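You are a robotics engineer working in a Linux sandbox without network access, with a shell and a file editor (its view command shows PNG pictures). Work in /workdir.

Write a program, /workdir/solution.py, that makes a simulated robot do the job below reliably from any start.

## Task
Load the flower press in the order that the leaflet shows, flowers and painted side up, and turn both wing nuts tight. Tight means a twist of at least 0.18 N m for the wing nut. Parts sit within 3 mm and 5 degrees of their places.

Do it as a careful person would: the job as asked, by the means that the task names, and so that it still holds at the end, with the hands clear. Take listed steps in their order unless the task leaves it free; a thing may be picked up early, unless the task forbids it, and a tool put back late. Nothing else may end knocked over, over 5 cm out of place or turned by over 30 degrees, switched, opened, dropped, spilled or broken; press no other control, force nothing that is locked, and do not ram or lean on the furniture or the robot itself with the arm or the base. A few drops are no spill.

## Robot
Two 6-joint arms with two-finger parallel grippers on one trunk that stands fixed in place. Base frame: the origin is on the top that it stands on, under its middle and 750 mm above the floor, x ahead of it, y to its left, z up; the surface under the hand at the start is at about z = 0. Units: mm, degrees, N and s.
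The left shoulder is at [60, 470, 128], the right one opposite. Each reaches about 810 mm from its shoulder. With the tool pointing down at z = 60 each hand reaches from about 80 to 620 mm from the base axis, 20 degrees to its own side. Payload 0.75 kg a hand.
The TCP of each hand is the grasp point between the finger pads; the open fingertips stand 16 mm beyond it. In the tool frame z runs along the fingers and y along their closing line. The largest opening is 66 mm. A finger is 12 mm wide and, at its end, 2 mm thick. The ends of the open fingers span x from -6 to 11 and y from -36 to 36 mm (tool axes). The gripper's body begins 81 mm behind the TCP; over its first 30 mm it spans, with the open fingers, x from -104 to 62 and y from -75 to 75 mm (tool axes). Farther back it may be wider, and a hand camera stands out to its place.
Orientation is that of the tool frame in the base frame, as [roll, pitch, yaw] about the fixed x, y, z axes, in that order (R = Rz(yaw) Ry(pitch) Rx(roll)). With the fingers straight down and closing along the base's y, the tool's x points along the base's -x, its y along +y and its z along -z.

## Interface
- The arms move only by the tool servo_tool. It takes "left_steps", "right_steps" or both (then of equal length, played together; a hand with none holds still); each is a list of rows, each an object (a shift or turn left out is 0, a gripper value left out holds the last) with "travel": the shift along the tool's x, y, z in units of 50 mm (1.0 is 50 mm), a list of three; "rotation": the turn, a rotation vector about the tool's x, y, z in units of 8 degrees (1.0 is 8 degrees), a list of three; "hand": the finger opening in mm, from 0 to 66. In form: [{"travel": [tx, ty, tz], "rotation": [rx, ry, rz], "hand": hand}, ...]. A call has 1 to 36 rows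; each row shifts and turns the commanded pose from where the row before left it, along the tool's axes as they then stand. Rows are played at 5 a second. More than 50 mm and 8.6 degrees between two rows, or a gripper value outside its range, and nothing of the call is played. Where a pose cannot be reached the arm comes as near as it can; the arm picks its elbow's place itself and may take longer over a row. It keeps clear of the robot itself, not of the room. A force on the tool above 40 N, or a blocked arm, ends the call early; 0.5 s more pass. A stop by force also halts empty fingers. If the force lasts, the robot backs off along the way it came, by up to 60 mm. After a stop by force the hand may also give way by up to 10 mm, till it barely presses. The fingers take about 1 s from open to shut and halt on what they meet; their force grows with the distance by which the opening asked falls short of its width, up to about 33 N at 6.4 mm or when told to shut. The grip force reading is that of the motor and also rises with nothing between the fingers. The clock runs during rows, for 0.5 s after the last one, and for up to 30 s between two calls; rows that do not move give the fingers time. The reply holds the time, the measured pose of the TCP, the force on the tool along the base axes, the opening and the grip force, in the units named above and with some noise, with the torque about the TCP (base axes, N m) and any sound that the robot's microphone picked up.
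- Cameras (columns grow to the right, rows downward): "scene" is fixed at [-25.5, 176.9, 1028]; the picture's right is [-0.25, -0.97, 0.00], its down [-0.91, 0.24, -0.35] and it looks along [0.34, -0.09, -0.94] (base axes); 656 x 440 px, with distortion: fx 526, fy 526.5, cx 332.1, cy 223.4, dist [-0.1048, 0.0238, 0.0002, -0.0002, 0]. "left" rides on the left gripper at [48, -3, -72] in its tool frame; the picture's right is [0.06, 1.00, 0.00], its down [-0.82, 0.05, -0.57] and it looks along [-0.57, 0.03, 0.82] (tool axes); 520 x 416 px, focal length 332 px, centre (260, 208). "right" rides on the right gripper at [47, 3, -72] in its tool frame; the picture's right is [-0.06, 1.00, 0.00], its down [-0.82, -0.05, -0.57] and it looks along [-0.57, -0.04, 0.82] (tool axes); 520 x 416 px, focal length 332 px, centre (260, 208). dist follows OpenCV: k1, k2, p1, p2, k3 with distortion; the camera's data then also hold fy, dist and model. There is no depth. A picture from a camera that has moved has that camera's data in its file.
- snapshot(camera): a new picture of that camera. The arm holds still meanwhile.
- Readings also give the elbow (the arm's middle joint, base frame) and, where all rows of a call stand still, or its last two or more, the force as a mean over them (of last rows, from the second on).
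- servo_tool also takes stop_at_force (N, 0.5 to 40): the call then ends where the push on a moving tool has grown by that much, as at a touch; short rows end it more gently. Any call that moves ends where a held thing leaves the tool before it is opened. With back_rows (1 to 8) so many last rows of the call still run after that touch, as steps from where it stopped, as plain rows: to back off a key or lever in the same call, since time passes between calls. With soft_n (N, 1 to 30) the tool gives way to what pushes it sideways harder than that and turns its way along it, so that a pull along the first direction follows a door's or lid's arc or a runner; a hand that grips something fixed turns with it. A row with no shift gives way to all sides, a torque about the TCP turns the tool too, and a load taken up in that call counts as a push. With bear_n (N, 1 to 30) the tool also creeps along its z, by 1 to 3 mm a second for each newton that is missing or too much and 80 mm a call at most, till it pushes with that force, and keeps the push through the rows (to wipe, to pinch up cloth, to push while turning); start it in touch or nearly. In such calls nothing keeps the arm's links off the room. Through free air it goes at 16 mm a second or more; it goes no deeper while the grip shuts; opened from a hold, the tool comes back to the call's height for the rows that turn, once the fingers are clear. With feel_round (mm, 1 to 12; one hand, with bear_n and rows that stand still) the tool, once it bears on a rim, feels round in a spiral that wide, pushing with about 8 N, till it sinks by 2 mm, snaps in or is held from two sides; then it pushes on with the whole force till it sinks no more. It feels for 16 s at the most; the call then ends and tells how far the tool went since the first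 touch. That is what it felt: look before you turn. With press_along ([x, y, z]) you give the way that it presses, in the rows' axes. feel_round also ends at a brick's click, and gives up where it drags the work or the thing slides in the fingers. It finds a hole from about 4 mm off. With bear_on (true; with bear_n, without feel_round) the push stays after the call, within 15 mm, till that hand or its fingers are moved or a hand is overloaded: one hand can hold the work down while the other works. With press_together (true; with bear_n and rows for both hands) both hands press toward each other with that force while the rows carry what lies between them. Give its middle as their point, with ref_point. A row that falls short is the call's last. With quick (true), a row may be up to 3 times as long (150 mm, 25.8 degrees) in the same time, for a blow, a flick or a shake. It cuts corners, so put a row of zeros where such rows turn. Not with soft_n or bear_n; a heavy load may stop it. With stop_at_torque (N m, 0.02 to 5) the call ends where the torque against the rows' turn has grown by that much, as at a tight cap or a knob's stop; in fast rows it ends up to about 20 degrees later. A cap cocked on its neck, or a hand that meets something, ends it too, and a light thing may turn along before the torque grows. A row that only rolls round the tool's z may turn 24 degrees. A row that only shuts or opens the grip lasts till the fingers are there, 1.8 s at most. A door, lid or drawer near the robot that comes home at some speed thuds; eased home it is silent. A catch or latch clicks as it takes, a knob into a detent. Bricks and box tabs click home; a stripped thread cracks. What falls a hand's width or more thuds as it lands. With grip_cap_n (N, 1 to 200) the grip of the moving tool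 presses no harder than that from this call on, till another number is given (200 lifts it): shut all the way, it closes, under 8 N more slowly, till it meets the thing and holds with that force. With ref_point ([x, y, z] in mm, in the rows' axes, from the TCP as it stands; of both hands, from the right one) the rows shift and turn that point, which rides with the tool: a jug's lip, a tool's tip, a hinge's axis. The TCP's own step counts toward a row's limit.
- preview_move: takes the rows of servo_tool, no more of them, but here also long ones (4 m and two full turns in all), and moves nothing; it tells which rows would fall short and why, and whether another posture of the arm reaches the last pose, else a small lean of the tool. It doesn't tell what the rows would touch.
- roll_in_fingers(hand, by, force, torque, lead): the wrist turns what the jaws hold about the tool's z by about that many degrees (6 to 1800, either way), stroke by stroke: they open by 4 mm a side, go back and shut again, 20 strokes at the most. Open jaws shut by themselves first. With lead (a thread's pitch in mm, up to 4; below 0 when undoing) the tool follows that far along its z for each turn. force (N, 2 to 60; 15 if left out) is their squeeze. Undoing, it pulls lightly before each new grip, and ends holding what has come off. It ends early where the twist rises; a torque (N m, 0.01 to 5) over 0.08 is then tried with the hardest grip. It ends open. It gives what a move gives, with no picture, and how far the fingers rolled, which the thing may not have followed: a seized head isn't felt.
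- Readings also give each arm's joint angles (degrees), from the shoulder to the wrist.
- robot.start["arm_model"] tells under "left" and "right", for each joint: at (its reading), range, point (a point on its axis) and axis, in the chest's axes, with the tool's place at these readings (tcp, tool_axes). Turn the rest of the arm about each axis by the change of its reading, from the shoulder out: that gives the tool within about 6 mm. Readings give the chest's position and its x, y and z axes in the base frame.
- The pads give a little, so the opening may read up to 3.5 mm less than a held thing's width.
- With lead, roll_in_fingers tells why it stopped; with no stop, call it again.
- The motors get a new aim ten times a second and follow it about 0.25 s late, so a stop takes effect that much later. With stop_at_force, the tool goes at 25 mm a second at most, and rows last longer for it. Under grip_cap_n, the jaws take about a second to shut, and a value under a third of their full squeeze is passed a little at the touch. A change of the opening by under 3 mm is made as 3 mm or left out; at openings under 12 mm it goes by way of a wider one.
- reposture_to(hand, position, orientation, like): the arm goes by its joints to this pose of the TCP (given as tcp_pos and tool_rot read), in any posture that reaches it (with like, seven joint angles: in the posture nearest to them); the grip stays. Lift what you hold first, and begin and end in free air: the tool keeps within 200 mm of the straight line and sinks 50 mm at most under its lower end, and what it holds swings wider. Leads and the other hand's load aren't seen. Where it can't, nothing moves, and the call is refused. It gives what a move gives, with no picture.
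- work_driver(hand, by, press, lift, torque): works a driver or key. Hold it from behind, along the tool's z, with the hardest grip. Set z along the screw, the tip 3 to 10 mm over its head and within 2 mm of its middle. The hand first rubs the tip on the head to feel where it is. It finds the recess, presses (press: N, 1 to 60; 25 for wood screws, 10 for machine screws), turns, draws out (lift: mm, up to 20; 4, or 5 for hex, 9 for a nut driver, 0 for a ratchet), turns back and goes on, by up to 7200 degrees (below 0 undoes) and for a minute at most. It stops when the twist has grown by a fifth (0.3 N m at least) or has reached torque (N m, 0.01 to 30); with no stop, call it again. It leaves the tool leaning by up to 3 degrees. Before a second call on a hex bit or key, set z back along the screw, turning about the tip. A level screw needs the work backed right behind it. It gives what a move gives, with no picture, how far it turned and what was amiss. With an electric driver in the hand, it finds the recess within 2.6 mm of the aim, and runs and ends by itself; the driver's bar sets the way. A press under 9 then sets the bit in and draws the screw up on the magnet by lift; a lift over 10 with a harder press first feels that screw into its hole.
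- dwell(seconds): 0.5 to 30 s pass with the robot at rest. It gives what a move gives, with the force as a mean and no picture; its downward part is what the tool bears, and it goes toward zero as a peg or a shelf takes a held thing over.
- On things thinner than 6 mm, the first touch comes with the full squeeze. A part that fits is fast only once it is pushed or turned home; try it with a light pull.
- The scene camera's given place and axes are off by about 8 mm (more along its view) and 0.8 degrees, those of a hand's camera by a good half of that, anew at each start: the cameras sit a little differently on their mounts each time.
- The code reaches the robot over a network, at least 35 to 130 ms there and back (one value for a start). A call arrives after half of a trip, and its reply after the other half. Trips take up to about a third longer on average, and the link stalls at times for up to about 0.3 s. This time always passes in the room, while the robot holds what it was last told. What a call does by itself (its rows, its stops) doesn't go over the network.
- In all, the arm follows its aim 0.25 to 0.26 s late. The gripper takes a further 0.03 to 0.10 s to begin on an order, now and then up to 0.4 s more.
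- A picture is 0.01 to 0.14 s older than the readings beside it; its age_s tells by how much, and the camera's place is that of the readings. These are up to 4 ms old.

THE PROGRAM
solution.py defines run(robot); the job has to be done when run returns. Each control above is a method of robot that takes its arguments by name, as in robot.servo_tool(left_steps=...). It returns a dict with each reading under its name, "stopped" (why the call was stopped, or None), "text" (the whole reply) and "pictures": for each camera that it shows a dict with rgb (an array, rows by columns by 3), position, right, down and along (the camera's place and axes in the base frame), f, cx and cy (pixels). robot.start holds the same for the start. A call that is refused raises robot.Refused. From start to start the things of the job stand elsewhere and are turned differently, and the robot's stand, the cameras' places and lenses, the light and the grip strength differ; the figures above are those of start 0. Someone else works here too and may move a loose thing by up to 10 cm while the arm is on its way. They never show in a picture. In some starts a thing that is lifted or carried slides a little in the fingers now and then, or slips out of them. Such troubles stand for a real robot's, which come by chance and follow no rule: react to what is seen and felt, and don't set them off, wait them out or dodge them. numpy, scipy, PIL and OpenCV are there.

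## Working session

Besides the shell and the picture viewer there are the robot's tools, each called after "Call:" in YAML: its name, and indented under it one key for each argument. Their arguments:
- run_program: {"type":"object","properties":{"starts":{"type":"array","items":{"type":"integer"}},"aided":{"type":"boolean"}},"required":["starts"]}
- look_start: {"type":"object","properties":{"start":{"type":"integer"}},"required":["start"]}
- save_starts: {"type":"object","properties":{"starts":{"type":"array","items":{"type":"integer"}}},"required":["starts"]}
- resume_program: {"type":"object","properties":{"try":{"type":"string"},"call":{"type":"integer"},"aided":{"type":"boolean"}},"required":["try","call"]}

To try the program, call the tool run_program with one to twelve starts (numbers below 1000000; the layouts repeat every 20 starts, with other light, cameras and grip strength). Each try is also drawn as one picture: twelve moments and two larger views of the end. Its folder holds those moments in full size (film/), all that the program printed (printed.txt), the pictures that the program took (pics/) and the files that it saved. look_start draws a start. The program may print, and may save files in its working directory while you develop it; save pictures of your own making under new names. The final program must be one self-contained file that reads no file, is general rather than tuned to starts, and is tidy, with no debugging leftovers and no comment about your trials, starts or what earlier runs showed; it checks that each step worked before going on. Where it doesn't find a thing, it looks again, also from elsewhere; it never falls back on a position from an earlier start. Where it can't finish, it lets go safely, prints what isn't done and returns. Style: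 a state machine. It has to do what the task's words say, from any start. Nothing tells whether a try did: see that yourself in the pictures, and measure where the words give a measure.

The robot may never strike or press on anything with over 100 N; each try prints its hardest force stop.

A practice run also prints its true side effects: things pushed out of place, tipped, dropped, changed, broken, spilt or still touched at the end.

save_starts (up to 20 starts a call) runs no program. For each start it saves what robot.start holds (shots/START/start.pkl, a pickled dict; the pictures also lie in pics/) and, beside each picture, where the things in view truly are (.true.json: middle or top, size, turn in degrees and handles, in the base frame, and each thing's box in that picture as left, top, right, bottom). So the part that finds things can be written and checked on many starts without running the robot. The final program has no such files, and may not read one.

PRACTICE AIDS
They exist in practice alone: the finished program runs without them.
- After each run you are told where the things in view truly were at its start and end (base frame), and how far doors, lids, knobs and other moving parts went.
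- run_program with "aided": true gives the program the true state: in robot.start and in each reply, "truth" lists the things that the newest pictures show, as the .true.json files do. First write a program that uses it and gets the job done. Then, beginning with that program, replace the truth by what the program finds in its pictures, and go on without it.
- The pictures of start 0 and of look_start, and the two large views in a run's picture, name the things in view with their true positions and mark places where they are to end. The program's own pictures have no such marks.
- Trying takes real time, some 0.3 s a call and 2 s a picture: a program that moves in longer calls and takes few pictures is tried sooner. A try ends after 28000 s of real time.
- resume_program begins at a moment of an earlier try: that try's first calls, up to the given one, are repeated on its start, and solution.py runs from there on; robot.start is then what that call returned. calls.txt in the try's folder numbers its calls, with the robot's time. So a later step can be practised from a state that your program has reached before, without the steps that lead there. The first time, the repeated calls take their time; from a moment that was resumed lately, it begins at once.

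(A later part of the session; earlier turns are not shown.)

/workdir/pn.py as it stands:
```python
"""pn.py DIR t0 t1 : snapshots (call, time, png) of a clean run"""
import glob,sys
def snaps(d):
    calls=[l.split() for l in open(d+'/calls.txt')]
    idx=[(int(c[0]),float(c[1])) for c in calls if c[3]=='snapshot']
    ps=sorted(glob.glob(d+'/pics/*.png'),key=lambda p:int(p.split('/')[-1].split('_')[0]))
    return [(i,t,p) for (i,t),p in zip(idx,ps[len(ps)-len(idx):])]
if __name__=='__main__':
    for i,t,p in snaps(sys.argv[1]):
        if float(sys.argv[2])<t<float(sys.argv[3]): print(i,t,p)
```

Call:
run_program:
  starts: [212,213,214,215,216,217,218,219,221,224,227,228]

```text
start 212: the program ran to its end; ended at 1252 s after 714 calls; force stops 0; side effects: none; picture: runs/063_start212/film.png
truly, at the start (base frame, mm): flower press base middle [350.0, 10.0, 41.0], turned 46.0 degrees; corrugated card middle [229.0, 277.0, 16.0], turned -97.0 degrees; lavender blotter middle [395.0, -320.0, 16.0], turned -91.0 degrees; corrugated card middle [303.0, 267.0, 16.0], turned -98.0 degrees; fern blotter middle [245.0, -320.0, 16.0], turned -90.0 degrees; corrugated card middle [378.0, 256.0, 16.0], turned -99.0 degrees; daisy blotter middle [319.0, -320.0, 16.0], turned -89.0 degrees; corrugated card middle [451.0, 246.0, 16.0], turned -100.0 degrees; painted top board middle [469.0, -320.0, 19.0], turned -90.0 degrees; bobbin spacer middle [299.0, 399.0, 12.0], turned -98.0 degrees; washer middle [247.0, -450.0, 15.0], turned -90.0 degrees; bobbin spacer middle [341.0, 380.0, 12.0], turned -121.0 degrees; washer middle [302.0, -450.0, 15.0], turned -90.0 degrees; wing nut middle [344.0, -503.0, 12.0], turned -112.0 degrees; wing nut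 middle [539.0, -329.0, 7.0], turned -64.0 degrees; card tray middle [345.0, 296.0, 7.0], turned -98.0 degrees
truly, at the end (base frame, mm): flower press base middle [349.0, 11.0, 41.0], turned 46.0 degrees; corrugated card middle [350.0, 11.0, 18.0], turned 46.0 degrees; lavender blotter middle [350.0, 12.0, 22.0], turned -134.0 degrees; corrugated card middle [350.0, 11.0, 26.0], turned 46.0 degrees; fern blotter middle [350.0, 12.0, 30.0], turned -134.0 degrees; corrugated card middle [350.0, 12.0, 34.0], turned 46.0 degrees; daisy blotter middle [349.0, 12.0, 38.0], turned -134.0 degrees; corrugated card middle [351.0, 11.0, 42.0], turned 46.0 degrees; painted top board middle [349.0, 10.0, 49.0], turned -135.0 degrees; bobbin spacer middle [396.0, 60.0, 60.0], turned -30.0 degrees; washer middle [302.0, -39.0, 68.0], turned 23.0 degrees; bobbin spacer middle [301.0, -38.0, 60.0], turned -65.0 degrees; washer middle [395.0, 60.0, 68.0], turned -21.0 degrees; wing nut middle [302.0, -38.0, 79.0], turned -78.0 degrees; wing nut middle [396.0, 60.0, 79.0], turned -70.0 degrees; card tray middle [344.0, 297.0, 7.0], turned -98.0 degrees
The card is in its place.
The lavender is in its place.
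The card is in its place.
The fern is in its place.
The card is in its place.
The daisy is in its place.
The card is in its place.
The board is in its place.
The spacer is in its place.
The spacer is in its place.
The washer is in its place.
The washer is in its place.
The nut is in its place.
The nut is in its place.
The near nut is tight: the wrist reads 0.49 N m.
The far nut is tight: the wrist reads 0.42 N m.
The near nut is tight: the wrist reads 0.57 N m.
The press is loaded and tight.

start 213: the program ran to its end; ended at 1323 s after 739 calls; force stops 0; side effects: none; picture: runs/063_start213/film.png
truly, at the start (base frame, mm): flower press base middle [339.0, 128.0, 41.0], turned 20.0 degrees; corrugated card middle [245.0, 320.0, 16.0], turned -89.0 degrees; lavender blotter middle [395.0, -220.0, 16.0], turned -91.0 degrees; corrugated card middle [319.0, 320.0, 16.0], turned -89.0 degrees; fern blotter middle [245.0, -220.0, 16.0], turned -90.0 degrees; corrugated card middle [395.0, 320.0, 16.0], turned -91.0 degrees; daisy blotter middle [319.0, -220.0, 16.0], turned -89.0 degrees; corrugated card middle [469.0, 320.0, 16.0], turned -91.0 degrees; painted top board middle [469.0, -220.0, 19.0], turned -90.0 degrees; bobbin spacer middle [297.0, 450.0, 12.0], turned -90.0 degrees; washer middle [247.0, -350.0, 15.0], turned -90.0 degrees; bobbin spacer middle [374.0, 500.0, 7.0], turned -114.0 degrees; washer middle [302.0, -350.0, 15.0], turned -90.0 degrees; wing nut middle [396.0, -340.0, 12.0], turned -171.0 degrees; wing nut middle [607.0, -357.0, 6.0], turned -57.0 degrees; card tray middle [357.0, 355.0, 7.0], turned -90.0 degrees
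truly, at the end (base frame, mm): flower press base middle [338.0, 128.0, 41.0], turned 19.0 degrees; corrugated card middle [338.0, 127.0, 18.0], turned 19.0 degrees; lavender blotter middle [338.0, 129.0, 22.0], turned -161.0 degrees; corrugated card middle [339.0, 127.0, 26.0], turned 19.0 degrees; fern blotter middle [339.0, 128.0, 30.0], turned -161.0 degrees; corrugated card middle [337.0, 127.0, 34.0], turned 19.0 degrees; daisy blotter middle [337.0, 128.0, 38.0], turned -161.0 degrees; corrugated card middle [338.0, 128.0, 42.0], turned 18.0 degrees; painted top board middle [338.0, 128.0, 49.0], turned -162.0 degrees; bobbin spacer middle [401.0, 150.0, 60.0], turned -4.0 degrees; washer middle [401.0, 150.0, 68.0], turned -139.0 degrees; bobbin spacer middle [274.0, 106.0, 60.0], turned -4.0 degrees; washer middle [274.0, 106.0, 68.0], turned -95.0 degrees; wing nut middle [273.0, 105.0, 79.0], turned -118.0 degrees; wing nut middle [402.0, 150.0, 79.0], turned -100.0 degrees; blotter tray middle [357.0, -255.0, 9.0], turned -90.0 degrees
The card is in its place.
The lavender is in its place.
The card is in its place.
The fern is in its place.
The card is in its place.
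The daisy is in its place.
The card is in its place.
The board is in its place.
The spacer is in its place.
The spacer is in its place.
The washer is in its place.
The washer is in its place.
The nut is in its place.
The nut is in its place.
The near nut is tight: the wrist reads 0.62 N m.
The far nut is tight: the wrist reads 0.49 N m.
The near nut is tight: the wrist reads 0.58 N m.
The press is loaded and tight.

start 214: the program ran to its end; ended at 1321 s after 736 calls; force stops 0; side effects: none; picture: runs/063_start214/film.png
truly, at the start (base frame, mm): flower press base middle [322.0, -85.0, 41.0], turned 44.0 degrees; corrugated card middle [242.0, 226.0, 16.0], turned -89.0 degrees; lavender blotter middle [391.0, -328.0, 16.0], turned -95.0 degrees; corrugated card middle [316.0, 226.0, 16.0], turned -90.0 degrees; fern blotter middle [242.0, -318.0, 16.0], turned -94.0 degrees; corrugated card middle [392.0, 226.0, 16.0], turned -91.0 degrees; daisy blotter middle [315.0, -323.0, 16.0], turned -93.0 degrees; corrugated card middle [466.0, 226.0, 16.0], turned -92.0 degrees; painted top board middle [465.0, -333.0, 19.0], turned -94.0 degrees; bobbin spacer middle [294.0, 356.0, 12.0], turned -90.0 degrees; washer middle [235.0, -448.0, 15.0], turned -94.0 degrees; bobbin spacer middle [335.0, 380.0, 12.0], turned -105.0 degrees; washer middle [290.0, -451.0, 15.0], turned -94.0 degrees; wing nut middle [330.0, -481.0, 12.0], turned -99.0 degrees; wing nut middle [598.0, -316.0, 6.0], turned 98.0 degrees; blotter tray middle [351.0, -360.0, 9.0], turned -94.0 degrees
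truly, at the end (base frame, mm): flower press base middle [316.0, -77.0, 41.0], turned 45.0 degrees; corrugated card middle [316.0, -78.0, 18.0], turned 45.0 degrees; lavender blotter middle [316.0, -76.0, 22.0], turned -135.0 degrees; corrugated card middle [317.0, -77.0, 26.0], turned 45.0 degrees; fern blotter middle [316.0, -76.0, 30.0], turned -135.0 degrees; corrugated card middle [317.0, -78.0, 34.0], turned 45.0 degrees; daisy blotter middle [315.0, -77.0, 38.0], turned -135.0 degrees; corrugated card middle [316.0, -78.0, 42.0], turned 44.0 degrees; painted top board middle [315.0, -78.0, 49.0], turned -136.0 degrees; bobbin spacer middle [267.0, -125.0, 60.0], turned -23.0 degrees; washer middle [267.0, -125.0, 68.0], turned -58.0 degrees; bobbin spacer middle [364.0, -30.0, 60.0], turned 20.0 degrees; washer middle [364.0, -30.0, 68.0], turned -56.0 degrees; wing nut middle [364.0, -29.0, 79.0], turned -72.0 degrees; wing nut middle [267.0, -125.0, 79.0], turned -84.0 degrees; card tray middle [353.0, 264.0, 7.0], turned -89.0 degrees
The card is in its place.
The lavender is in its place.
The card is in its place.
The fern is in its place.
The card is in its place.
The daisy is in its place.
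The card is in its place.
The board is in its place.
The spacer is in its place.
The spacer is in its place.
The washer is in its place.
The washer is in its place.
The nut is in its place.
The nut is in its place.
The near nut is tight: the wrist reads 0.47 N m.
The far nut is tight: the wrist reads 0.45 N m.
The near nut is tight: the wrist reads 0.60 N m.
The press is loaded and tight.

start 215: the program ran to its end; ended at 1376 s after 750 calls; force stops 0; side effects: none; picture: runs/063_start215/film.png
truly, at the start (base frame, mm): flower press base middle [391.0, -31.0, 41.0], turned -24.0 degrees; corrugated card middle [245.0, 220.0, 16.0], turned -89.0 degrees; lavender blotter middle [391.0, -325.0, 16.0], turned -88.0 degrees; corrugated card middle [319.0, 220.0, 16.0], turned -90.0 degrees; fern blotter middle [241.0, -333.0, 16.0], turned -87.0 degrees; corrugated card middle [395.0, 220.0, 16.0], turned -91.0 degrees; daisy blotter middle [315.0, -329.0, 16.0], turned -86.0 degrees; corrugated card middle [469.0, 220.0, 16.0], turned -92.0 degrees; painted top board middle [465.0, -321.0, 19.0], turned -87.0 degrees; bobbin spacer middle [345.0, 402.0, 7.0], turned -113.0 degrees; washer middle [250.0, -463.0, 15.0], turned -87.0 degrees; bobbin spacer middle [414.0, 400.0, 7.0], turned 70.0 degrees; washer middle [305.0, -460.0, 15.0], turned -87.0 degrees; wing nut middle [360.0, -455.0, 12.0], turned 111.0 degrees; wing nut middle [490.0, -468.0, 12.0], turned 3.0 degrees; card tray middle [357.0, 255.0, 7.0], turned -90.0 degrees
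truly, at the end (base frame, mm): flower press base middle [389.0, -31.0, 41.0], turned -23.0 degrees; corrugated card middle [389.0, -32.0, 18.0], turned -23.0 degrees; lavender blotter middle [390.0, -31.0, 22.0], turned 157.0 degrees; corrugated card middle [390.0, -32.0, 26.0], turned -23.0 degrees; fern blotter middle [389.0, -31.0, 30.0], turned 157.0 degrees; corrugated card middle [389.0, -32.0, 34.0], turned -23.0 degrees; daisy blotter middle [389.0, -31.0, 38.0], turned 157.0 degrees; corrugated card middle [389.0, -32.0, 42.0], turned -23.0 degrees; painted top board middle [389.0, -31.0, 49.0], turned 156.0 degrees; bobbin spacer middle [327.0, -5.0, 60.0], turned -47.0 degrees; washer middle [326.0, -5.0, 68.0], turned -49.0 degrees; bobbin spacer middle [451.0, -58.0, 60.0], turned 134.0 degrees; washer middle [452.0, -57.0, 68.0], turned -113.0 degrees; wing nut middle [327.0, -4.0, 79.0], turned -146.0 degrees; wing nut middle [452.0, -58.0, 79.0], turned -147.0 degrees; card tray middle [368.0, 256.0, 7.0], turned -91.0 degrees
The card is in its place.
The lavender is in its place.
The card is in its place.
The fern is in its place.
The card is in its place.
The daisy is in its place.
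The card is in its place.
The board is in its place.
The spacer is in its place.
The spacer is in its place.
The washer is in its place.
The washer is in its place.
The nut is in its place.
The nut is in its place.
The near nut is tight: the wrist reads 0.45 N m.
The far nut is tight: the wrist reads 0.45 N m.
The near nut is tight: the wrist reads 0.51 N m.
The press is loaded and tight.

start 216: the program ran to its end; ended at 1114 s after 618 calls; force stops 0; side effects: none; picture: runs/063_start216/film.png
truly, at the start (base frame, mm): flower press base middle [386.0, 17.0, 41.0], turned -155.0 degrees; corrugated card middle [244.0, 278.0, 16.0], turned -86.0 degrees; lavender blotter middle [395.0, -220.0, 16.0], turned -91.0 degrees; corrugated card middle [318.0, 282.0, 16.0], turned -87.0 degrees; fern blotter middle [245.0, -220.0, 16.0], turned -90.0 degrees; corrugated card middle [394.0, 286.0, 16.0], turned -88.0 degrees; daisy blotter middle [319.0, -220.0, 16.0], turned -89.0 degrees; corrugated card middle [468.0, 289.0, 16.0], turned -89.0 degrees; painted top board middle [469.0, -220.0, 19.0], turned -90.0 degrees; bobbin spacer middle [290.0, 411.0, 12.0], turned -87.0 degrees; bobbin spacer middle [344.0, 429.0, 12.0], turned 9.0 degrees; wing nut middle [425.0, -405.0, 6.0], turned -176.0 degrees; card tray middle [354.0, 319.0, 7.0], turned -87.0 degrees; blotter tray middle [357.0, -255.0, 9.0], turned -90.0 degrees; press leaflet middle [630.0, 50.0, 133.0], turned -90.0 degrees
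truly, at the end (base frame, mm): flower press base middle [285.0, -12.0, 41.0], turned -171.0 degrees; corrugated card middle [285.0, -13.0, 18.0], turned 9.0 degrees; lavender blotter middle [285.0, -12.0, 22.0], turned -171.0 degrees; corrugated card middle [286.0, -13.0, 26.0], turned 9.0 degrees; fern blotter middle [285.0, -12.0, 30.0], turned -171.0 degrees; corrugated card middle [286.0, -13.0, 34.0], turned 9.0 degrees; daisy blotter middle [285.0, -11.0, 38.0], turned -171.0 degrees; corrugated card middle [286.0, -13.0, 42.0], turned 9.0 degrees; painted top board middle [286.0, -13.0, 49.0], turned -171.0 degrees; bobbin spacer middle [351.0, -1.0, 60.0], turned -56.0 degrees; washer middle [218.0, -23.0, 68.0], turned -109.0 degrees; bobbin spacer middle [218.0, -23.0, 60.0], turned 29.0 degrees; washer middle [351.0, -1.0, 68.0], turned -101.0 degrees; wing nut middle [218.0, -23.0, 79.0], turned -109.0 degrees; wing nut middle [352.0, -2.0, 85.0], turned -84.0 degrees; blotter tray middle [356.0, -256.0, 9.0], turned -90.0 degrees
The card is in its place.
The lavender is in its place.
The card is in its place.
The fern is in its place.
The card is in its place.
The daisy is in its place.
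The card is in its place.
The board is in its place.
The spacer is in its place.
The spacer is in its place.
The washer is in its place.
The washer is in its place.
The nut is in its place.
The nut is in its place.
The near nut is tight: the wrist reads 0.46 N m.
tighten: the left hand cannot reach [177.   7.  41.]
tighten: the left hand cannot reach [177.   7.  41.]
tighten: the left hand cannot reach [176.   7.  41.]
tighten: the left hand cannot reach [177.   7.  41.]
tighten: the left hand cannot reach [176.   7.  41.]
tighten: the left hand cannot reach [176.   7.  41.]
Not done: tighten a nut, tighten a nut, put the press back

start 217: the program ran to its end; ended at 1373 s after 807 calls; force stops 0; side effects: none; picture: runs/063_start217/film.png
truly, at the start (base frame, mm): flower press base middle [270.0, -114.0, 41.0], turned -30.0 degrees; corrugated card middle [243.0, 204.0, 16.0], turned -87.0 degrees; lavender blotter middle [396.0, -331.0, 16.0], turned -90.0 degrees; corrugated card middle [317.0, 206.0, 16.0], turned -88.0 degrees; fern blotter middle [246.0, -333.0, 16.0], turned -89.0 degrees; corrugated card middle [393.0, 208.0, 16.0], turned -89.0 degrees; daisy blotter middle [320.0, -332.0, 16.0], turned -88.0 degrees; corrugated card middle [467.0, 210.0, 16.0], turned -90.0 degrees; painted top board middle [470.0, -331.0, 19.0], turned -89.0 degrees; bobbin spacer middle [291.0, 335.0, 12.0], turned -88.0 degrees; washer middle [249.0, -463.0, 15.0], turned -89.0 degrees; bobbin spacer middle [392.0, 358.0, 12.0], turned -123.0 degrees; washer middle [304.0, -462.0, 15.0], turned -89.0 degrees; wing nut middle [363.0, -470.0, 12.0], turned 176.0 degrees; wing nut middle [585.0, -318.0, 6.0], turned 150.0 degrees;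 blotter tray middle [358.0, -367.0, 9.0], turned -89.0 degrees
truly, at the end (base frame, mm): flower press base middle [268.0, -114.0, 41.0], turned -29.0 degrees; corrugated card middle [268.0, -115.0, 18.0], turned -29.0 degrees; lavender blotter middle [269.0, -113.0, 22.0], turned 151.0 degrees; corrugated card middle [268.0, -115.0, 26.0], turned -29.0 degrees; fern blotter middle [268.0, -114.0, 30.0], turned 151.0 degrees; corrugated card middle [268.0, -115.0, 34.0], turned -30.0 degrees; daisy blotter middle [268.0, -114.0, 38.0], turned 150.0 degrees; corrugated card middle [268.0, -115.0, 42.0], turned -29.0 degrees; painted top board middle [268.0, -114.0, 49.0], turned 150.0 degrees; bobbin spacer middle [209.0, -80.0, 60.0], turned -100.0 degrees; washer middle [209.0, -80.0, 68.0], turned -33.0 degrees; bobbin spacer middle [326.0, -147.0, 60.0], turned -75.0 degrees; washer middle [326.0, -147.0, 68.0], turned -54.0 degrees; wing nut middle [327.0, -147.0, 79.0], turned -154.0 degrees; wing nut middle [208.0, -80.0, 79.0], turned -152.0 degrees; card tray middle [353.0, 243.0, 7.0], turned -88.0 degrees
The card is in its place.
The lavender is in its place.
The card is in its place.
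The fern is in its place.
The card is in its place.
The daisy is in its place.
The card is in its place.
The board is in its place.
The spacer is in its place.
The spacer is in its place.
The washer is in its place.
The washer is in its place.
The nut is in its place.
The nut is in its place.
tighten: the wrist was stopped while turning a nut
The near nut is tight: the wrist reads 0.50 N m.
The far nut is tight: the wrist reads 0.57 N m.
The near nut is tight: the wrist reads 0.57 N m.
The press is loaded and tight.

start 218: the program ran to its end; ended at 1154 s after 676 calls; force stops 0; side effects: none; picture: runs/063_start218/film.png
truly, at the start (base frame, mm): flower press base middle [263.0, -46.0, 41.0], turned -41.0 degrees; corrugated card middle [232.0, 227.0, 16.0], turned -94.0 degrees; lavender blotter middle [395.0, -320.0, 16.0], turned -91.0 degrees; corrugated card middle [306.0, 221.0, 16.0], turned -95.0 degrees; fern blotter middle [245.0, -320.0, 16.0], turned -90.0 degrees; corrugated card middle [382.0, 214.0, 16.0], turned -96.0 degrees; daisy blotter middle [319.0, -320.0, 16.0], turned -89.0 degrees; corrugated card middle [455.0, 207.0, 16.0], turned -97.0 degrees; painted top board middle [469.0, -320.0, 19.0], turned -90.0 degrees; bobbin spacer middle [295.0, 352.0, 12.0], turned -95.0 degrees; washer middle [247.0, -450.0, 15.0], turned -90.0 degrees; bobbin spacer middle [346.0, 369.0, 12.0], turned 36.0 degrees; washer middle [302.0, -450.0, 15.0], turned -90.0 degrees; wing nut middle [377.0, -448.0, 15.0], turned -10.0 degrees; wing nut middle [475.0, -510.0, 6.0], turned -138.0 degrees; blotter tray middle [357.0, -355.0, 9.0], turned -90.0 degrees
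truly, at the end (base frame, mm): flower press base middle [261.0, -46.0, 41.0], turned -41.0 degrees; corrugated card middle [261.0, -48.0, 18.0], turned -41.0 degrees; lavender blotter middle [262.0, -46.0, 22.0], turned 139.0 degrees; corrugated card middle [261.0, -48.0, 26.0], turned -41.0 degrees; fern blotter middle [261.0, -47.0, 30.0], turned 139.0 degrees; corrugated card middle [261.0, -48.0, 34.0], turned -41.0 degrees; daisy blotter middle [262.0, -46.0, 38.0], turned 139.0 degrees; corrugated card middle [261.0, -48.0, 42.0], turned -41.0 degrees; painted top board middle [262.0, -47.0, 49.0], turned 139.0 degrees; bobbin spacer middle [210.0, -2.0, 60.0], turned -108.0 degrees; washer middle [210.0, -2.0, 68.0], turned -65.0 degrees; bobbin spacer middle [311.0, -91.0, 60.0], turned 88.0 degrees; washer middle [312.0, -91.0, 68.0], turned -88.0 degrees; wing nut middle [210.0, -2.0, 79.0], turned -165.0 degrees; wing nut middle [312.0, -91.0, 79.0], turned -152.0 degrees; card tray middle [346.0, 253.0, 7.0], turned -95.0 degrees
The card is in its place.
The lavender is in its place.
The card is in its place.
The fern is in its place.
The card is in its place.
The daisy is in its place.
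The card is in its place.
The board is in its place.
The spacer is in its place.
The spacer is in its place.
The washer is in its place.
The washer is in its place.
The nut is in its place.
The nut is in its place.
The near nut is tight: the wrist reads 0.51 N m.
The far nut is tight: the wrist reads 0.44 N m.
The near nut is tight: the wrist reads 0.53 N m.
The press is loaded and tight.

start 219: the program ran to its end; ended at 1408 s after 781 calls; force stops 0; side effects: none; picture: runs/063_start219/film.png
truly, at the start (base frame, mm): flower press base middle [351.0, -71.0, 41.0], turned 116.0 degrees; corrugated card middle [235.0, 235.0, 16.0], turned -92.0 degrees; lavender blotter middle [390.0, -327.0, 16.0], turned -97.0 degrees; corrugated card middle [309.0, 230.0, 16.0], turned -93.0 degrees; fern blotter middle [241.0, -311.0, 16.0], turned -96.0 degrees; corrugated card middle [385.0, 225.0, 16.0], turned -94.0 degrees; daisy blotter middle [315.0, -319.0, 16.0], turned -95.0 degrees; corrugated card middle [459.0, 221.0, 16.0], turned -95.0 degrees; painted top board middle [464.0, -335.0, 19.0], turned -96.0 degrees; bobbin spacer middle [295.0, 361.0, 12.0], turned -94.0 degrees; washer middle [229.0, -441.0, 15.0], turned -96.0 degrees; bobbin spacer middle [375.0, 356.0, 12.0], turned -94.0 degrees; washer middle [284.0, -446.0, 15.0], turned -96.0 degrees; wing nut middle [321.0, -498.0, 10.0], turned -88.0 degrees; card tray middle [349.0, 263.0, 7.0], turned -94.0 degrees; press leaflet middle [630.0, -50.0, 133.0], turned -90.0 degrees
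truly, at the end (base frame, mm): flower press base middle [347.0, -68.0, 41.0], turned 116.0 degrees; corrugated card middle [347.0, -69.0, 18.0], turned -64.0 degrees; lavender blotter middle [348.0, -69.0, 22.0], turned 116.0 degrees; corrugated card middle [347.0, -69.0, 26.0], turned -64.0 degrees; fern blotter middle [348.0, -69.0, 30.0], turned 116.0 degrees; corrugated card middle [348.0, -69.0, 34.0], turned -64.0 degrees; daisy blotter middle [347.0, -69.0, 38.0], turned 117.0 degrees; corrugated card middle [347.0, -70.0, 42.0], turned -64.0 degrees; painted top board middle [347.0, -69.0, 49.0], turned 115.0 degrees; bobbin spacer middle [318.0, -7.0, 60.0], turned -177.0 degrees; washer middle [377.0, -129.0, 68.0], turned -174.0 degrees; bobbin spacer middle [377.0, -129.0, 60.0], turned -166.0 degrees; washer middle [318.0, -8.0, 68.0], turned -166.0 degrees; wing nut middle [317.0, -7.0, 79.0], turned 158.0 degrees; wing nut middle [377.0, -129.0, 79.0], turned 163.0 degrees; card tray middle [347.0, 265.0, 7.0], turned -93.0 degrees
The card is in its place.
The lavender is in its place.
The card is in its place.
The fern is in its place.
The card is in its place.
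The daisy is in its place.
The card is in its place.
The board is in its place.
The spacer is in its place.
The spacer is in its place.
The washer is in its place.
The washer is in its place.
The nut is in its place.
The nut is in its place.
The near nut is tight: the wrist reads 0.42 N m.
The far nut is tight: the wrist reads 0.53 N m.
The near nut is tight: the wrist reads 0.58 N m.
The press is loaded and tight.

start 221: the program ran to its end; ended at 1473 s after 839 calls; force stops 0; side effects: none; picture: runs/063_start221/film.png
truly, at the start (base frame, mm): flower press base middle [374.0, -65.0, 41.0], turned -160.0 degrees; corrugated card middle [222.0, 215.0, 16.0], turned -89.0 degrees; lavender blotter middle [389.0, -293.0, 16.0], turned -91.0 degrees; corrugated card middle [296.0, 214.0, 16.0], turned -90.0 degrees; fern blotter middle [239.0, -293.0, 16.0], turned -90.0 degrees; corrugated card middle [372.0, 214.0, 16.0], turned -91.0 degrees; daisy blotter middle [313.0, -293.0, 16.0], turned -89.0 degrees; corrugated card middle [446.0, 213.0, 16.0], turned -92.0 degrees; painted top board middle [463.0, -293.0, 19.0], turned -90.0 degrees; bobbin spacer middle [386.0, 401.0, 7.0], turned 44.0 degrees; washer middle [241.0, -423.0, 15.0], turned -90.0 degrees; bobbin spacer middle [310.0, 334.0, 12.0], turned -9.0 degrees; washer middle [296.0, -423.0, 15.0], turned -90.0 degrees; wing nut middle [349.0, -449.0, 12.0], turned 108.0 degrees; wing nut middle [501.0, -470.0, 9.0], turned 156.0 degrees; card tray middle [334.0, 249.0, 7.0], turned -91.0 degrees
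truly, at the end (base frame, mm): flower press base middle [370.0, -67.0, 41.0], turned -161.0 degrees; corrugated card middle [371.0, -67.0, 18.0], turned 19.0 degrees; lavender blotter middle [371.0, -65.0, 22.0], turned -161.0 degrees; corrugated card middle [371.0, -67.0, 26.0], turned 19.0 degrees; fern blotter middle [371.0, -66.0, 30.0], turned -161.0 degrees; corrugated card middle [371.0, -67.0, 34.0], turned 19.0 degrees; daisy blotter middle [370.0, -67.0, 38.0], turned -160.0 degrees; corrugated card middle [370.0, -67.0, 42.0], turned 20.0 degrees; painted top board middle [369.0, -67.0, 49.0], turned -161.0 degrees; bobbin spacer middle [434.0, -45.0, 60.0], turned 129.0 degrees; bobbin spacer middle [306.0, -89.0, 60.0], turned 48.0 degrees; washer middle [306.0, -89.0, 68.0], turned 7.0 degrees; wing nut middle [434.0, -44.0, 79.0], turned -101.0 degrees; wing nut middle [306.0, -89.0, 79.0], turned -102.0 degrees; card tray middle [334.0, 250.0, 7.0], turned -90.0 degrees; blotter tray middle [352.0, -328.0, 9.0], turned -90.0 degrees
The card is in its place.
The lavender is in its place.
The card is in its place.
The fern is in its place.
The card is in its place.
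The daisy is in its place.
The card is in its place.
The board is in its place.
The spacer is in its place.
The spacer is in its place.
The washer is in its place.
The washer is in its place.
The nut is in its place.
fit_nut: the nut sits askew in the fingers
The nut is in its place.
The near nut is tight: the wrist reads 0.44 N m.
The far nut is tight: the wrist reads 0.46 N m.
The near nut is tight: the wrist reads 0.46 N m.
The press is loaded and tight.

start 224: the program ran to its end; ended at 1412 s after 750 calls; force stops 0; side effects: none; picture: runs/063_start224/film.png
truly, at the start (base frame, mm): flower press base middle [277.0, 19.0, 41.0], turned -30.0 degrees; corrugated card middle [247.0, 286.0, 16.0], turned -86.0 degrees; lavender blotter middle [392.0, -258.0, 16.0], turned -91.0 degrees; corrugated card middle [321.0, 289.0, 16.0], turned -87.0 degrees; fern blotter middle [242.0, -258.0, 16.0], turned -90.0 degrees; corrugated card middle [397.0, 292.0, 16.0], turned -88.0 degrees; daisy blotter middle [316.0, -258.0, 16.0], turned -89.0 degrees; corrugated card middle [470.0, 296.0, 16.0], turned -89.0 degrees; painted top board middle [466.0, -257.0, 19.0], turned -90.0 degrees; bobbin spacer middle [293.0, 418.0, 12.0], turned -88.0 degrees; washer middle [245.0, -388.0, 15.0], turned -90.0 degrees; washer middle [300.0, -388.0, 15.0], turned -90.0 degrees; wing nut middle [402.0, -389.0, 12.0], turned -28.0 degrees; wing nut middle [551.0, -210.0, 6.0], turned 99.0 degrees; blotter tray middle [355.0, -293.0, 9.0], turned -90.0 degrees; card tray middle [357.0, 326.0, 7.0], turned -88.0 degrees
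truly, at the end (base frame, mm): flower press base middle [270.0, 11.0, 41.0], turned -31.0 degrees; corrugated card middle [270.0, 10.0, 18.0], turned -31.0 degrees; lavender blotter middle [271.0, 12.0, 22.0], turned 149.0 degrees; corrugated card middle [270.0, 10.0, 26.0], turned -31.0 degrees; fern blotter middle [271.0, 11.0, 30.0], turned 149.0 degrees; corrugated card middle [270.0, 10.0, 34.0], turned -31.0 degrees; daisy blotter middle [270.0, 12.0, 38.0], turned 149.0 degrees; corrugated card middle [270.0, 10.0, 42.0], turned -31.0 degrees; painted top board middle [269.0, 11.0, 49.0], turned 149.0 degrees; bobbin spacer middle [328.0, -23.0, 60.0], turned -31.0 degrees; washer middle [328.0, -24.0, 68.0], turned 156.0 degrees; bobbin spacer middle [211.0, 46.0, 60.0], turned 171.0 degrees; washer middle [211.0, 46.0, 68.0], turned -147.0 degrees; wing nut middle [212.0, 46.0, 79.0], turned -153.0 degrees; wing nut middle [329.0, -24.0, 79.0], turned -153.0 degrees; blotter tray middle [356.0, -296.0, 9.0], turned -90.0 degrees
The card is in its place.
The lavender is in its place.
The card is in its place.
The fern is in its place.
The card is in its place.
The daisy is in its place.
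The card is in its place.
The board is in its place.
The spacer is in its place.
The spacer is in its place.
The washer is in its place.
The washer is in its place.
The nut is in its place.
The nut is in its place.
The near nut is tight: the wrist reads 0.42 N m.
The far nut is tight: the wrist reads 0.42 N m.
The near nut is tight: the wrist reads 0.46 N m.
The press is loaded and tight.

start 227: the program ran to its end; ended at 1324 s after 706 calls; force stops 0; side effects: none; picture: runs/063_start227/film.png
truly, at the start (base frame, mm): flower press base middle [282.0, -72.0, 41.0], turned -148.0 degrees; corrugated card middle [233.0, 221.0, 16.0], turned -90.0 degrees; lavender blotter middle [396.0, -298.0, 16.0], turned -94.0 degrees; corrugated card middle [307.0, 220.0, 16.0], turned -91.0 degrees; fern blotter middle [246.0, -290.0, 16.0], turned -93.0 degrees; corrugated card middle [383.0, 219.0, 16.0], turned -92.0 degrees; daisy blotter middle [320.0, -294.0, 16.0], turned -92.0 degrees; corrugated card middle [457.0, 217.0, 16.0], turned -93.0 degrees; painted top board middle [470.0, -302.0, 19.0], turned -93.0 degrees; bobbin spacer middle [287.0, 350.0, 12.0], turned -91.0 degrees; washer middle [242.0, -420.0, 15.0], turned -93.0 degrees; bobbin spacer middle [344.0, 340.0, 12.0], turned 164.0 degrees; washer middle [297.0, -423.0, 15.0], turned -93.0 degrees; wing nut middle [390.0, -436.0, 12.0], turned 94.0 degrees; wing nut middle [567.0, -385.0, 6.0], turned -172.0 degrees; card tray middle [346.0, 254.0, 7.0], turned -91.0 degrees
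truly, at the end (base frame, mm): flower press base middle [278.0, -68.0, 41.0], turned -148.0 degrees; corrugated card middle [278.0, -68.0, 18.0], turned 32.0 degrees; lavender blotter middle [279.0, -69.0, 22.0], turned -148.0 degrees; corrugated card middle [278.0, -68.0, 26.0], turned 32.0 degrees; fern blotter middle [278.0, -68.0, 30.0], turned -149.0 degrees; corrugated card middle [279.0, -68.0, 34.0], turned 32.0 degrees; daisy blotter middle [278.0, -67.0, 38.0], turned -148.0 degrees; corrugated card middle [279.0, -68.0, 42.0], turned 32.0 degrees; painted top board middle [278.0, -68.0, 49.0], turned -149.0 degrees; bobbin spacer middle [220.0, -103.0, 60.0], turned -38.0 degrees; washer middle [335.0, -33.0, 68.0], turned -82.0 degrees; bobbin spacer middle [335.0, -33.0, 60.0], turned -138.0 degrees; washer middle [219.0, -104.0, 68.0], turned -84.0 degrees; wing nut middle [336.0, -32.0, 79.0], turned -92.0 degrees; wing nut middle [220.0, -103.0, 79.0], turned -92.0 degrees; card tray middle [345.0, 257.0, 7.0], turned -91.0 degrees
The card is in its place.
The lavender is in its place.
The card is in its place.
The fern is in its place.
The card is in its place.
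The daisy is in its place.
The card is in its place.
The board is in its place.
The spacer is in its place.
The spacer is in its place.
The washer is in its place.
The washer is in its place.
The nut is in its place.
The nut is in its place.
The near nut is tight: the wrist reads 0.50 N m.
The far nut is tight: the wrist reads 0.53 N m.
The near nut is tight: the wrist reads 0.50 N m.
The press is loaded and tight.

start 228: the program ran to its end; ended at 1310 s after 717 calls; force stops 0; side effects: none; picture: runs/063_start228/film.png
truly, at the start (base frame, mm): flower press base middle [270.0, -50.0, 41.0], turned -148.0 degrees; corrugated card middle [227.0, 222.0, 16.0], turned -81.0 degrees; lavender blotter middle [395.0, -270.0, 16.0], turned -91.0 degrees; corrugated card middle [301.0, 232.0, 16.0], turned -82.0 degrees; fern blotter middle [245.0, -270.0, 16.0], turned -90.0 degrees; corrugated card middle [376.0, 241.0, 16.0], turned -83.0 degrees; daisy blotter middle [319.0, -270.0, 16.0], turned -89.0 degrees; corrugated card middle [449.0, 251.0, 16.0], turned -84.0 degrees; painted top board middle [469.0, -270.0, 19.0], turned -90.0 degrees; bobbin spacer middle [328.0, 390.0, 12.0], turned -39.0 degrees; bobbin spacer middle [332.0, 348.0, 12.0], turned -63.0 degrees; wing nut middle [358.0, -415.0, 12.0], turned 44.0 degrees; wing nut middle [573.0, -309.0, 6.0], turned -140.0 degrees; card tray middle [334.0, 271.0, 7.0], turned -83.0 degrees; blotter tray middle [357.0, -305.0, 9.0], turned -90.0 degrees; press leaflet middle [630.0, 0.0, 133.0], turned -90.0 degrees
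truly, at the end (base frame, mm): flower press base middle [268.0, -45.0, 41.0], turned -149.0 degrees; corrugated card middle [269.0, -45.0, 18.0], turned 31.0 degrees; lavender blotter middle [269.0, -44.0, 22.0], turned -149.0 degrees; corrugated card middle [268.0, -45.0, 26.0], turned 31.0 degrees; fern blotter middle [269.0, -44.0, 30.0], turned -149.0 degrees; corrugated card middle [267.0, -44.0, 34.0], turned 31.0 degrees; daisy blotter middle [269.0, -43.0, 38.0], turned -148.0 degrees; corrugated card middle [268.0, -46.0, 42.0], turned 31.0 degrees; painted top board middle [267.0, -45.0, 49.0], turned -149.0 degrees; bobbin spacer middle [326.0, -10.0, 60.0], turned 65.0 degrees; washer middle [325.0, -9.0, 68.0], turned -154.0 degrees; bobbin spacer middle [210.0, -80.0, 60.0], turned -38.0 degrees; washer middle [210.0, -80.0, 68.0], turned -82.0 degrees; wing nut middle [326.0, -9.0, 79.0], turned -80.0 degrees; wing nut middle [210.0, -80.0, 79.0], turned -88.0 degrees; card tray middle [334.0, 272.0, 7.0], turned -83.0 degrees
The card is in its place.
The lavender is in its place.
The card is in its place.
The fern is in its place.
The card is in its place.
The daisy is in its place.
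The card is in its place.
The board is in its place.
The spacer is in its place.
The spacer is in its place.
The washer is in its place.
The washer is in its place.
The nut is in its place.
The nut is in its place.
The near nut is tight: the wrist reads 0.44 N m.
The far nut is tight: the wrist reads 0.43 N m.
The near nut is tight: the wrist reads 0.47 N m.
The press is loaded and tight.
```

```bash
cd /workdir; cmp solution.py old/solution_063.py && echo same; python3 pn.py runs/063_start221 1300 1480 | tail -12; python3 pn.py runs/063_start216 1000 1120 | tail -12
```

```text
same
749 1348.8 runs/063_start221/pics/809_right.png
752 1350.8 runs/063_start221/pics/812_right.png
764 1362.7 runs/063_start221/pics/824_right.png
775 1374.3 runs/063_start221/pics/835_right.png
782 1382.3 runs/063_start221/pics/842_right.png
791 1396.2 runs/063_start221/pics/852_right.png
798 1413.0 runs/063_start221/pics/859_right.png
804 1421.0 runs/063_start221/pics/865_right.png
810 1427.2 runs/063_start221/pics/871_right.png
819 1441.2 runs/063_start221/pics/880_right.png
823 1446.3 runs/063_start221/pics/884_right.png
836 1468.4 runs/063_start221/pics/898_right.png
537 1002.1 runs/063_start216/pics/591_right.png
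540 1004.1 runs/063_start216/pics/594_right.png
552 1018.6 runs/063_start216/pics/606_right.png
555 1020.6 runs/063_start216/pics/609_right.png
562 1027.5 runs/063_start216/pics/616_right.png
570 1039.2 runs/063_start216/pics/624_right.png
578 1051.6 runs/063_start216/pics/633_right.png
586 1063.8 runs/063_start216/pics/641_right.png
594 1076.3 runs/063_start216/pics/649_right.png
602 1088.7 runs/063_start216/pics/657_right.png
610 1101.2 runs/063_start216/pics/665_right.png
```

View /workdir/runs/063_start221/film.png

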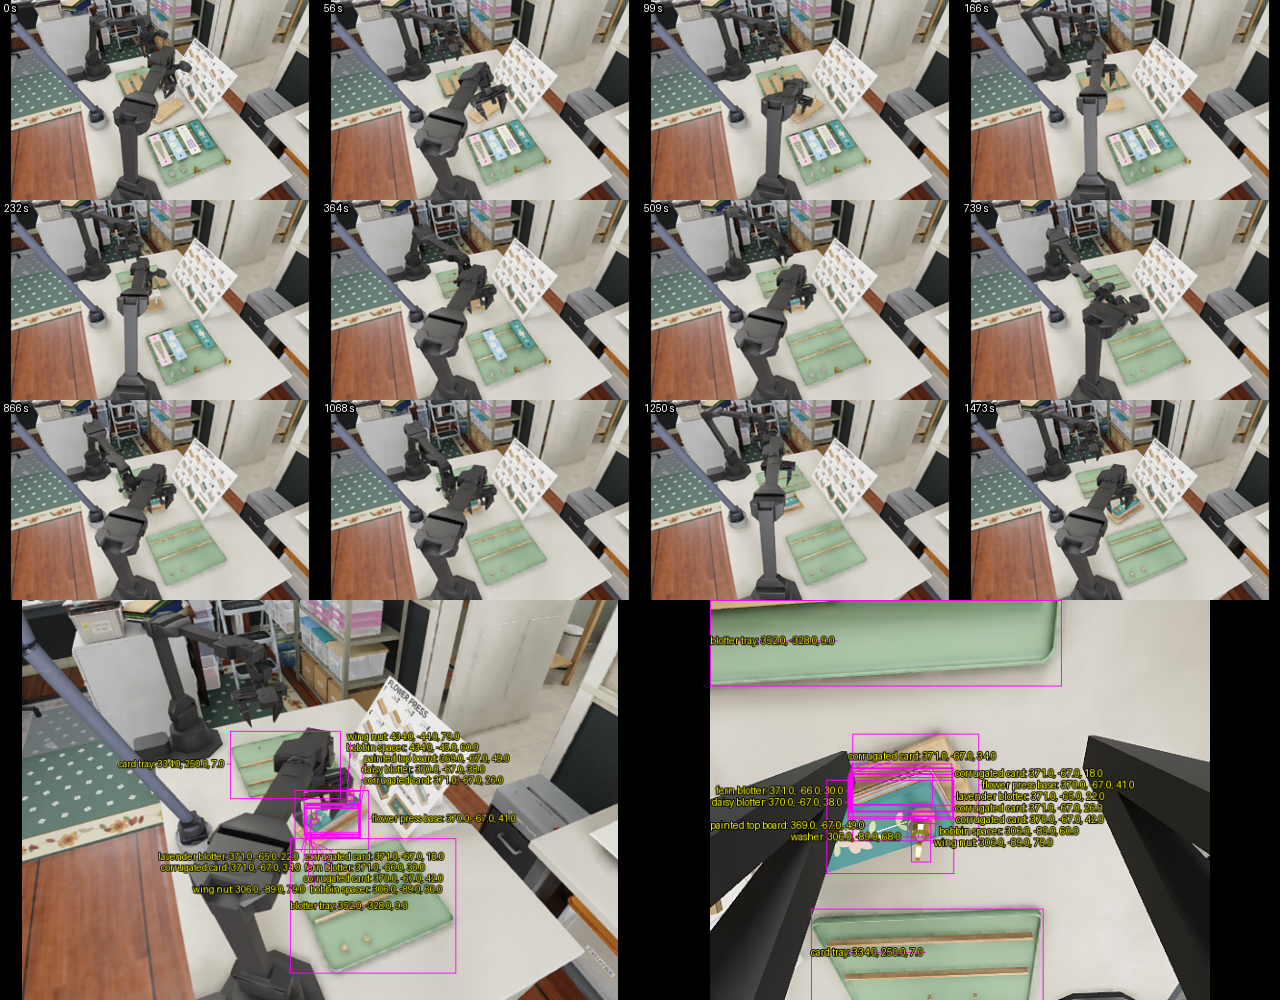

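```bash
cd /workdir; cmp solution.py old/solution_063.py && echo same; ls; wc -l solution.py; grep -n "def hold_press" -A60 src/g_nuts.py
```

```text
same
__pycache__
build.sh
cal0.pkl
cal1.py
cal2.py
cal3.pkl
cal3.py
cal6.pkl
calb0.pkl
calb3.pkl
calb6.pkl
col.py
colours.pkl
dev.py
e1.py
e2.py
ex2.py
ex3.py
ex4.py
ex5.py
ex6.py
ex7.py
exp1.py
final.py
fing.py
fing2.py
hk.py
lib.py
mont.py
moves.pkl
nx.py
off.py
old
pics
platecols.pkl
plateviews.pkl
pm.py
pn.py
press.py
ringviews.pkl
runs
sag.pkl
shots
small0.pkl
small1.pkl
small10.pkl
small11.pkl
small12.pkl
small15.pkl
small16.pkl
small9.pkl
solution.py
src
start0
stub.py
sub.py
t1.py
t10.py
t11.py
t12.py
t13.py
t14.py
t15.py
t16.py
t17.py
t18.py
t19.py
t2.py
t20.py
t21.py
t22.py
t23.py
t24.py
t3.py
t30.py
t31.py
t32.py
t33.py
t34.py
t35.py
t4.py
t40.py
t41.py
t42.py
t43.py
t44.py
t45.py
t46.py
t47.py
t48.py
t49.py
t5.py
t50.py
t51.py
t52.py
t53.py
t54.py
t55.py
t56.py
t57.py
t6.py
t60.py
t61.py
t62.py
t63.py
t64.py
t65.py
t66.py
t67.py
t68.py
t7.py
t70.py
t71.py
t72.py
t73.py
t74.py
t75.py
t76.py
t77.py
t78.py
t79.py
t8.py
t80.py
t81.py
t82.py
t83.py
t9.py
t90.py
t91.py
t92.py
t93.py
t94.py
t95.py
t96.py
t97.py
v
vis0.py
2041 solution.py
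149:    def hold_press(self, hand, end):
150-        """Presses the closed fingertips onto the corner of the base at this end."""
151-        corner = self.bolt(end) @ shift(end * 27, hand.sign * 32)
152-        pose = corner @ pointing_down((0, 0, 0), -hand.sign * 90, -35) @ shift(*-FINGER[2])
153-        hand.travel(shift(0, hand.sign * 30, 60) @ pose, height=70, hand=0.0)
154-        hand.hover(shift(z=9) @ pose, (2, 2, 4))
155-        hand.sink(23, rows=6)
156-        self.hook("pressing", hand, pose)
157-        if abs((hand.pose - pose)[2, 3]) > 6.5:
158-            raise Trouble("the fingertips have missed the base")
159-
160-    def nut_on(self, hand, end):
161-        """Looks from above at the nut on a bolt; returns its pose, or None if there is none."""
162-        for swing in (0, 50, -50):
163-            spot = self.bolt(end)[:3, 3]
164-            above = flat(*spot[:2], TRAVEL_Z + 12, hand.outward(spot))
165-            hand.travel(above @ pointing_down(-15 * X, swing), hand=OPEN, rest=2)
166-            view = hand.look()
167-            self.base_in(view, search=False)
168-            top = self.bolt(end, BOLT_TOP + 7 - BASE_TOP)
169-            fit = locate_nut([view], nut_outline, [top @ turn(Z, yaw) for yaw in range(0, 180, 10)], np.array([X, Y]),
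170-                             (3, 3, 3, 0.5, 0.5, 8))
171-            self.hook("nut", hand, fit, [view])
172-            if (fit.good(0.72, 25) and np.linalg.norm((fit.pose - top)[:3, 3]) < 16
173-                    and view.share(view.colour("brass"), fit.pose, 3, NUT_SPAN - 4)[0] > 0.2):
174-                return fit.pose
175-        return None
176-
177-    def seat(self, end):
178-        """The height of a nut's wing tips once it is tight."""
179-        return BASE_TOP + self.stack + self.covered[end < 0] + 0.5
180-
181-    def nut_between(self, hand, nut):
182-        """Measures a nut on its bolt that was last known in this pose between the open fingers; None if it is not there."""
183-        view = hand.look()
184-        starts = [levelled(nut, nut[2, 3], heading(nut)) @ turn(Z, yaw) for yaw in range(-32, 33, 8)]
185-        fit = locate_nut([view], nut_outline, starts, 0.4 * np.array([X, Y]), (2, 2, 1.5, 0.5, 0.5, 8))
186-        self.hook("meet", hand, view, fit, nut)
187-        return fit.pose if fit.good(0.62, 25) else None
188-
189-    def meet_nut(self, hand, nut, end):
190-        """Brings the open fingertips beside a nut's hub, clear of its washer; returns the nut's pose, or None."""
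191-        lowest = 1 - np.clip(nut[2, 3] - self.seat(end) - 1.5, 0, 3)
192-        for _ in range(6):
193-            x, y, z = (inv(hand.pose) @ nut)[:3, 3]
194-            if np.hypot(x, y) > 3.6 or z > 12:
195-                if z < 15:
196-                    hand.back_out(nut[2, 3] + TIP_Z + 12)
197-                across = heading(levelled(nut @ turn(Z, 90), 0, hand.outward(nut[:3, 3]) + 10))
198-                hand.touch_down(pointing_down((*nut[:2, 3], nut[2, 3] + lowest + 3), across), TIP_Z + 8, (1.5, 1.5, 5))
199-            elif lowest < z < FORK_SHALLOW:
200-                return nut
201-            else:
202-                hand.sink(z - lowest - 1.5, rows=1)
203-                hand.ease()
204-            nut = self.nut_between(hand, nut)
205-            if nut is None:
206-                break
207-        return None
208-
209-    def stroke_nut(self, hand, nut, end):
```

```bash
cd /workdir; ls runs/063_start221/pics | tail -30; cat mont.py | head -40; cat off.py | head -80
```

```text
791_right.json
791_right.png
794_right.json
794_right.png
806_right.json
806_right.png
809_right.json
809_right.png
812_right.json
812_right.png
824_right.json
824_right.png
835_right.json
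835_right.png
842_right.json
842_right.png
852_right.json
852_right.png
859_right.json
859_right.png
865_right.json
865_right.png
871_right.json
871_right.png
880_right.json
880_right.png
884_right.json
884_right.png
898_right.json
898_right.png
import sys, cv2, numpy as np
def mont(files,out,cols=3,scale=1.0,crop=None,label=True):
    ims=[]
    for f in files:
        im=cv2.imread(f) if isinstance(f,str) else f
        if crop: im=im[crop[1]:crop[3],crop[0]:crop[2]]
        if scale!=1: im=cv2.resize(im,None,fx=scale,fy=scale,interpolation=cv2.INTER_CUBIC if scale>1 else cv2.INTER_AREA)
        im=im.copy()
        if label and isinstance(f,str): cv2.putText(im,f.split('/')[-1][:-4],(3,12),0,0.45,(0,0,255),1)
        ims.append(im)
    h=max(i.shape[0] for i in ims);w=max(i.shape[1] for i in ims)
    rows=(len(ims)+cols-1)//cols
    M=np.zeros((rows*h,cols*w,3),np.uint8)
    for k,i in enumerate(ims): M[k//cols*h:k//cols*h+i.shape[0],k%cols*w:k%cols*w+i.shape[1]]=i
    cv2.imwrite(out,M)
if __name__=='__main__':
    import argparse
    a=argparse.ArgumentParser();a.add_argument('f',nargs='+');a.add_argument('-o',default='v/m.png');a.add_argument('-c',type=int,default=3);a.add_argument('-s',type=float,default=1);a.add_argument('-r',type=int,nargs=4)
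    a=a.parse_args();mont(a.f,a.o,a.c,a.s,a.r)
"""offline helpers"""
import pickle, time, json, glob, numpy as np, cv2
import press as P
from press import *
from dev import load, draw, xyh
from mont import mont
np.set_printoptions(precision=2,suppress=True,linewidth=170)
class FakeRobot:
    def __init__(s,start): s.start=start
def pic(png):
    d=json.load(open(png[:-4]+'.json')); d['rgb']=cv2.imread(png)[...,::-1].copy(); return d
def lview(h,png,opening=66.1):
    p=pic(png); q=h.chain.inverse(camera_pose(p)@inv(h.nominal_mount))
    if q is not None: h.q=q
    return View(h,p,opening)
def last(): return sorted(glob.glob('/workdir/runs/*'))[-1]

class End(BaseException): pass
def records(d):
    out=[]
    with open(d+'/rec.pkl','rb') as f:
        while True:
            try: out.append(pickle.load(f))
            except EOFError: return out
class Replay:
    """gives back the recorded replies of a run, with its pictures"""
    class Refused(Exception): pass
    def __init__(s,d,n0=0):
        s.start=pickle.load(open(d+'/start.pkl','rb')); s.recs=records(d); s.i=0; s.n=n0; s.truth=s.start.get('truth'); s.t=0
        pngs=[p for p in sorted(glob.glob(d+'/pics/*.png'))]
        ns=sum(r[0]=='snapshot' for r in s.recs); s.pngs=pngs[len(pngs)-ns:]; s.k=0
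    def __getattr__(s,name):
        def g(**k):
            if s.i>=len(s.recs): raise End('recording over')
            n,a,r=s.recs[s.i]; s.i+=1; s.n+=1
            if n!=name: raise End(f'diverged at {s.n}: {name} for {n}')
            if isinstance(r,str): raise s.Refused(r)
            if name=='snapshot':
                s.png=s.pngs[s.k]; s.k+=1
                r['pictures'][a['camera']]['rgb']=cv2.imread(s.png)[...,::-1].copy()
            if r.get('truth'): s.truth=r['truth']
            s.t=r.get('time_s',s.t)
            return r
        return g
```

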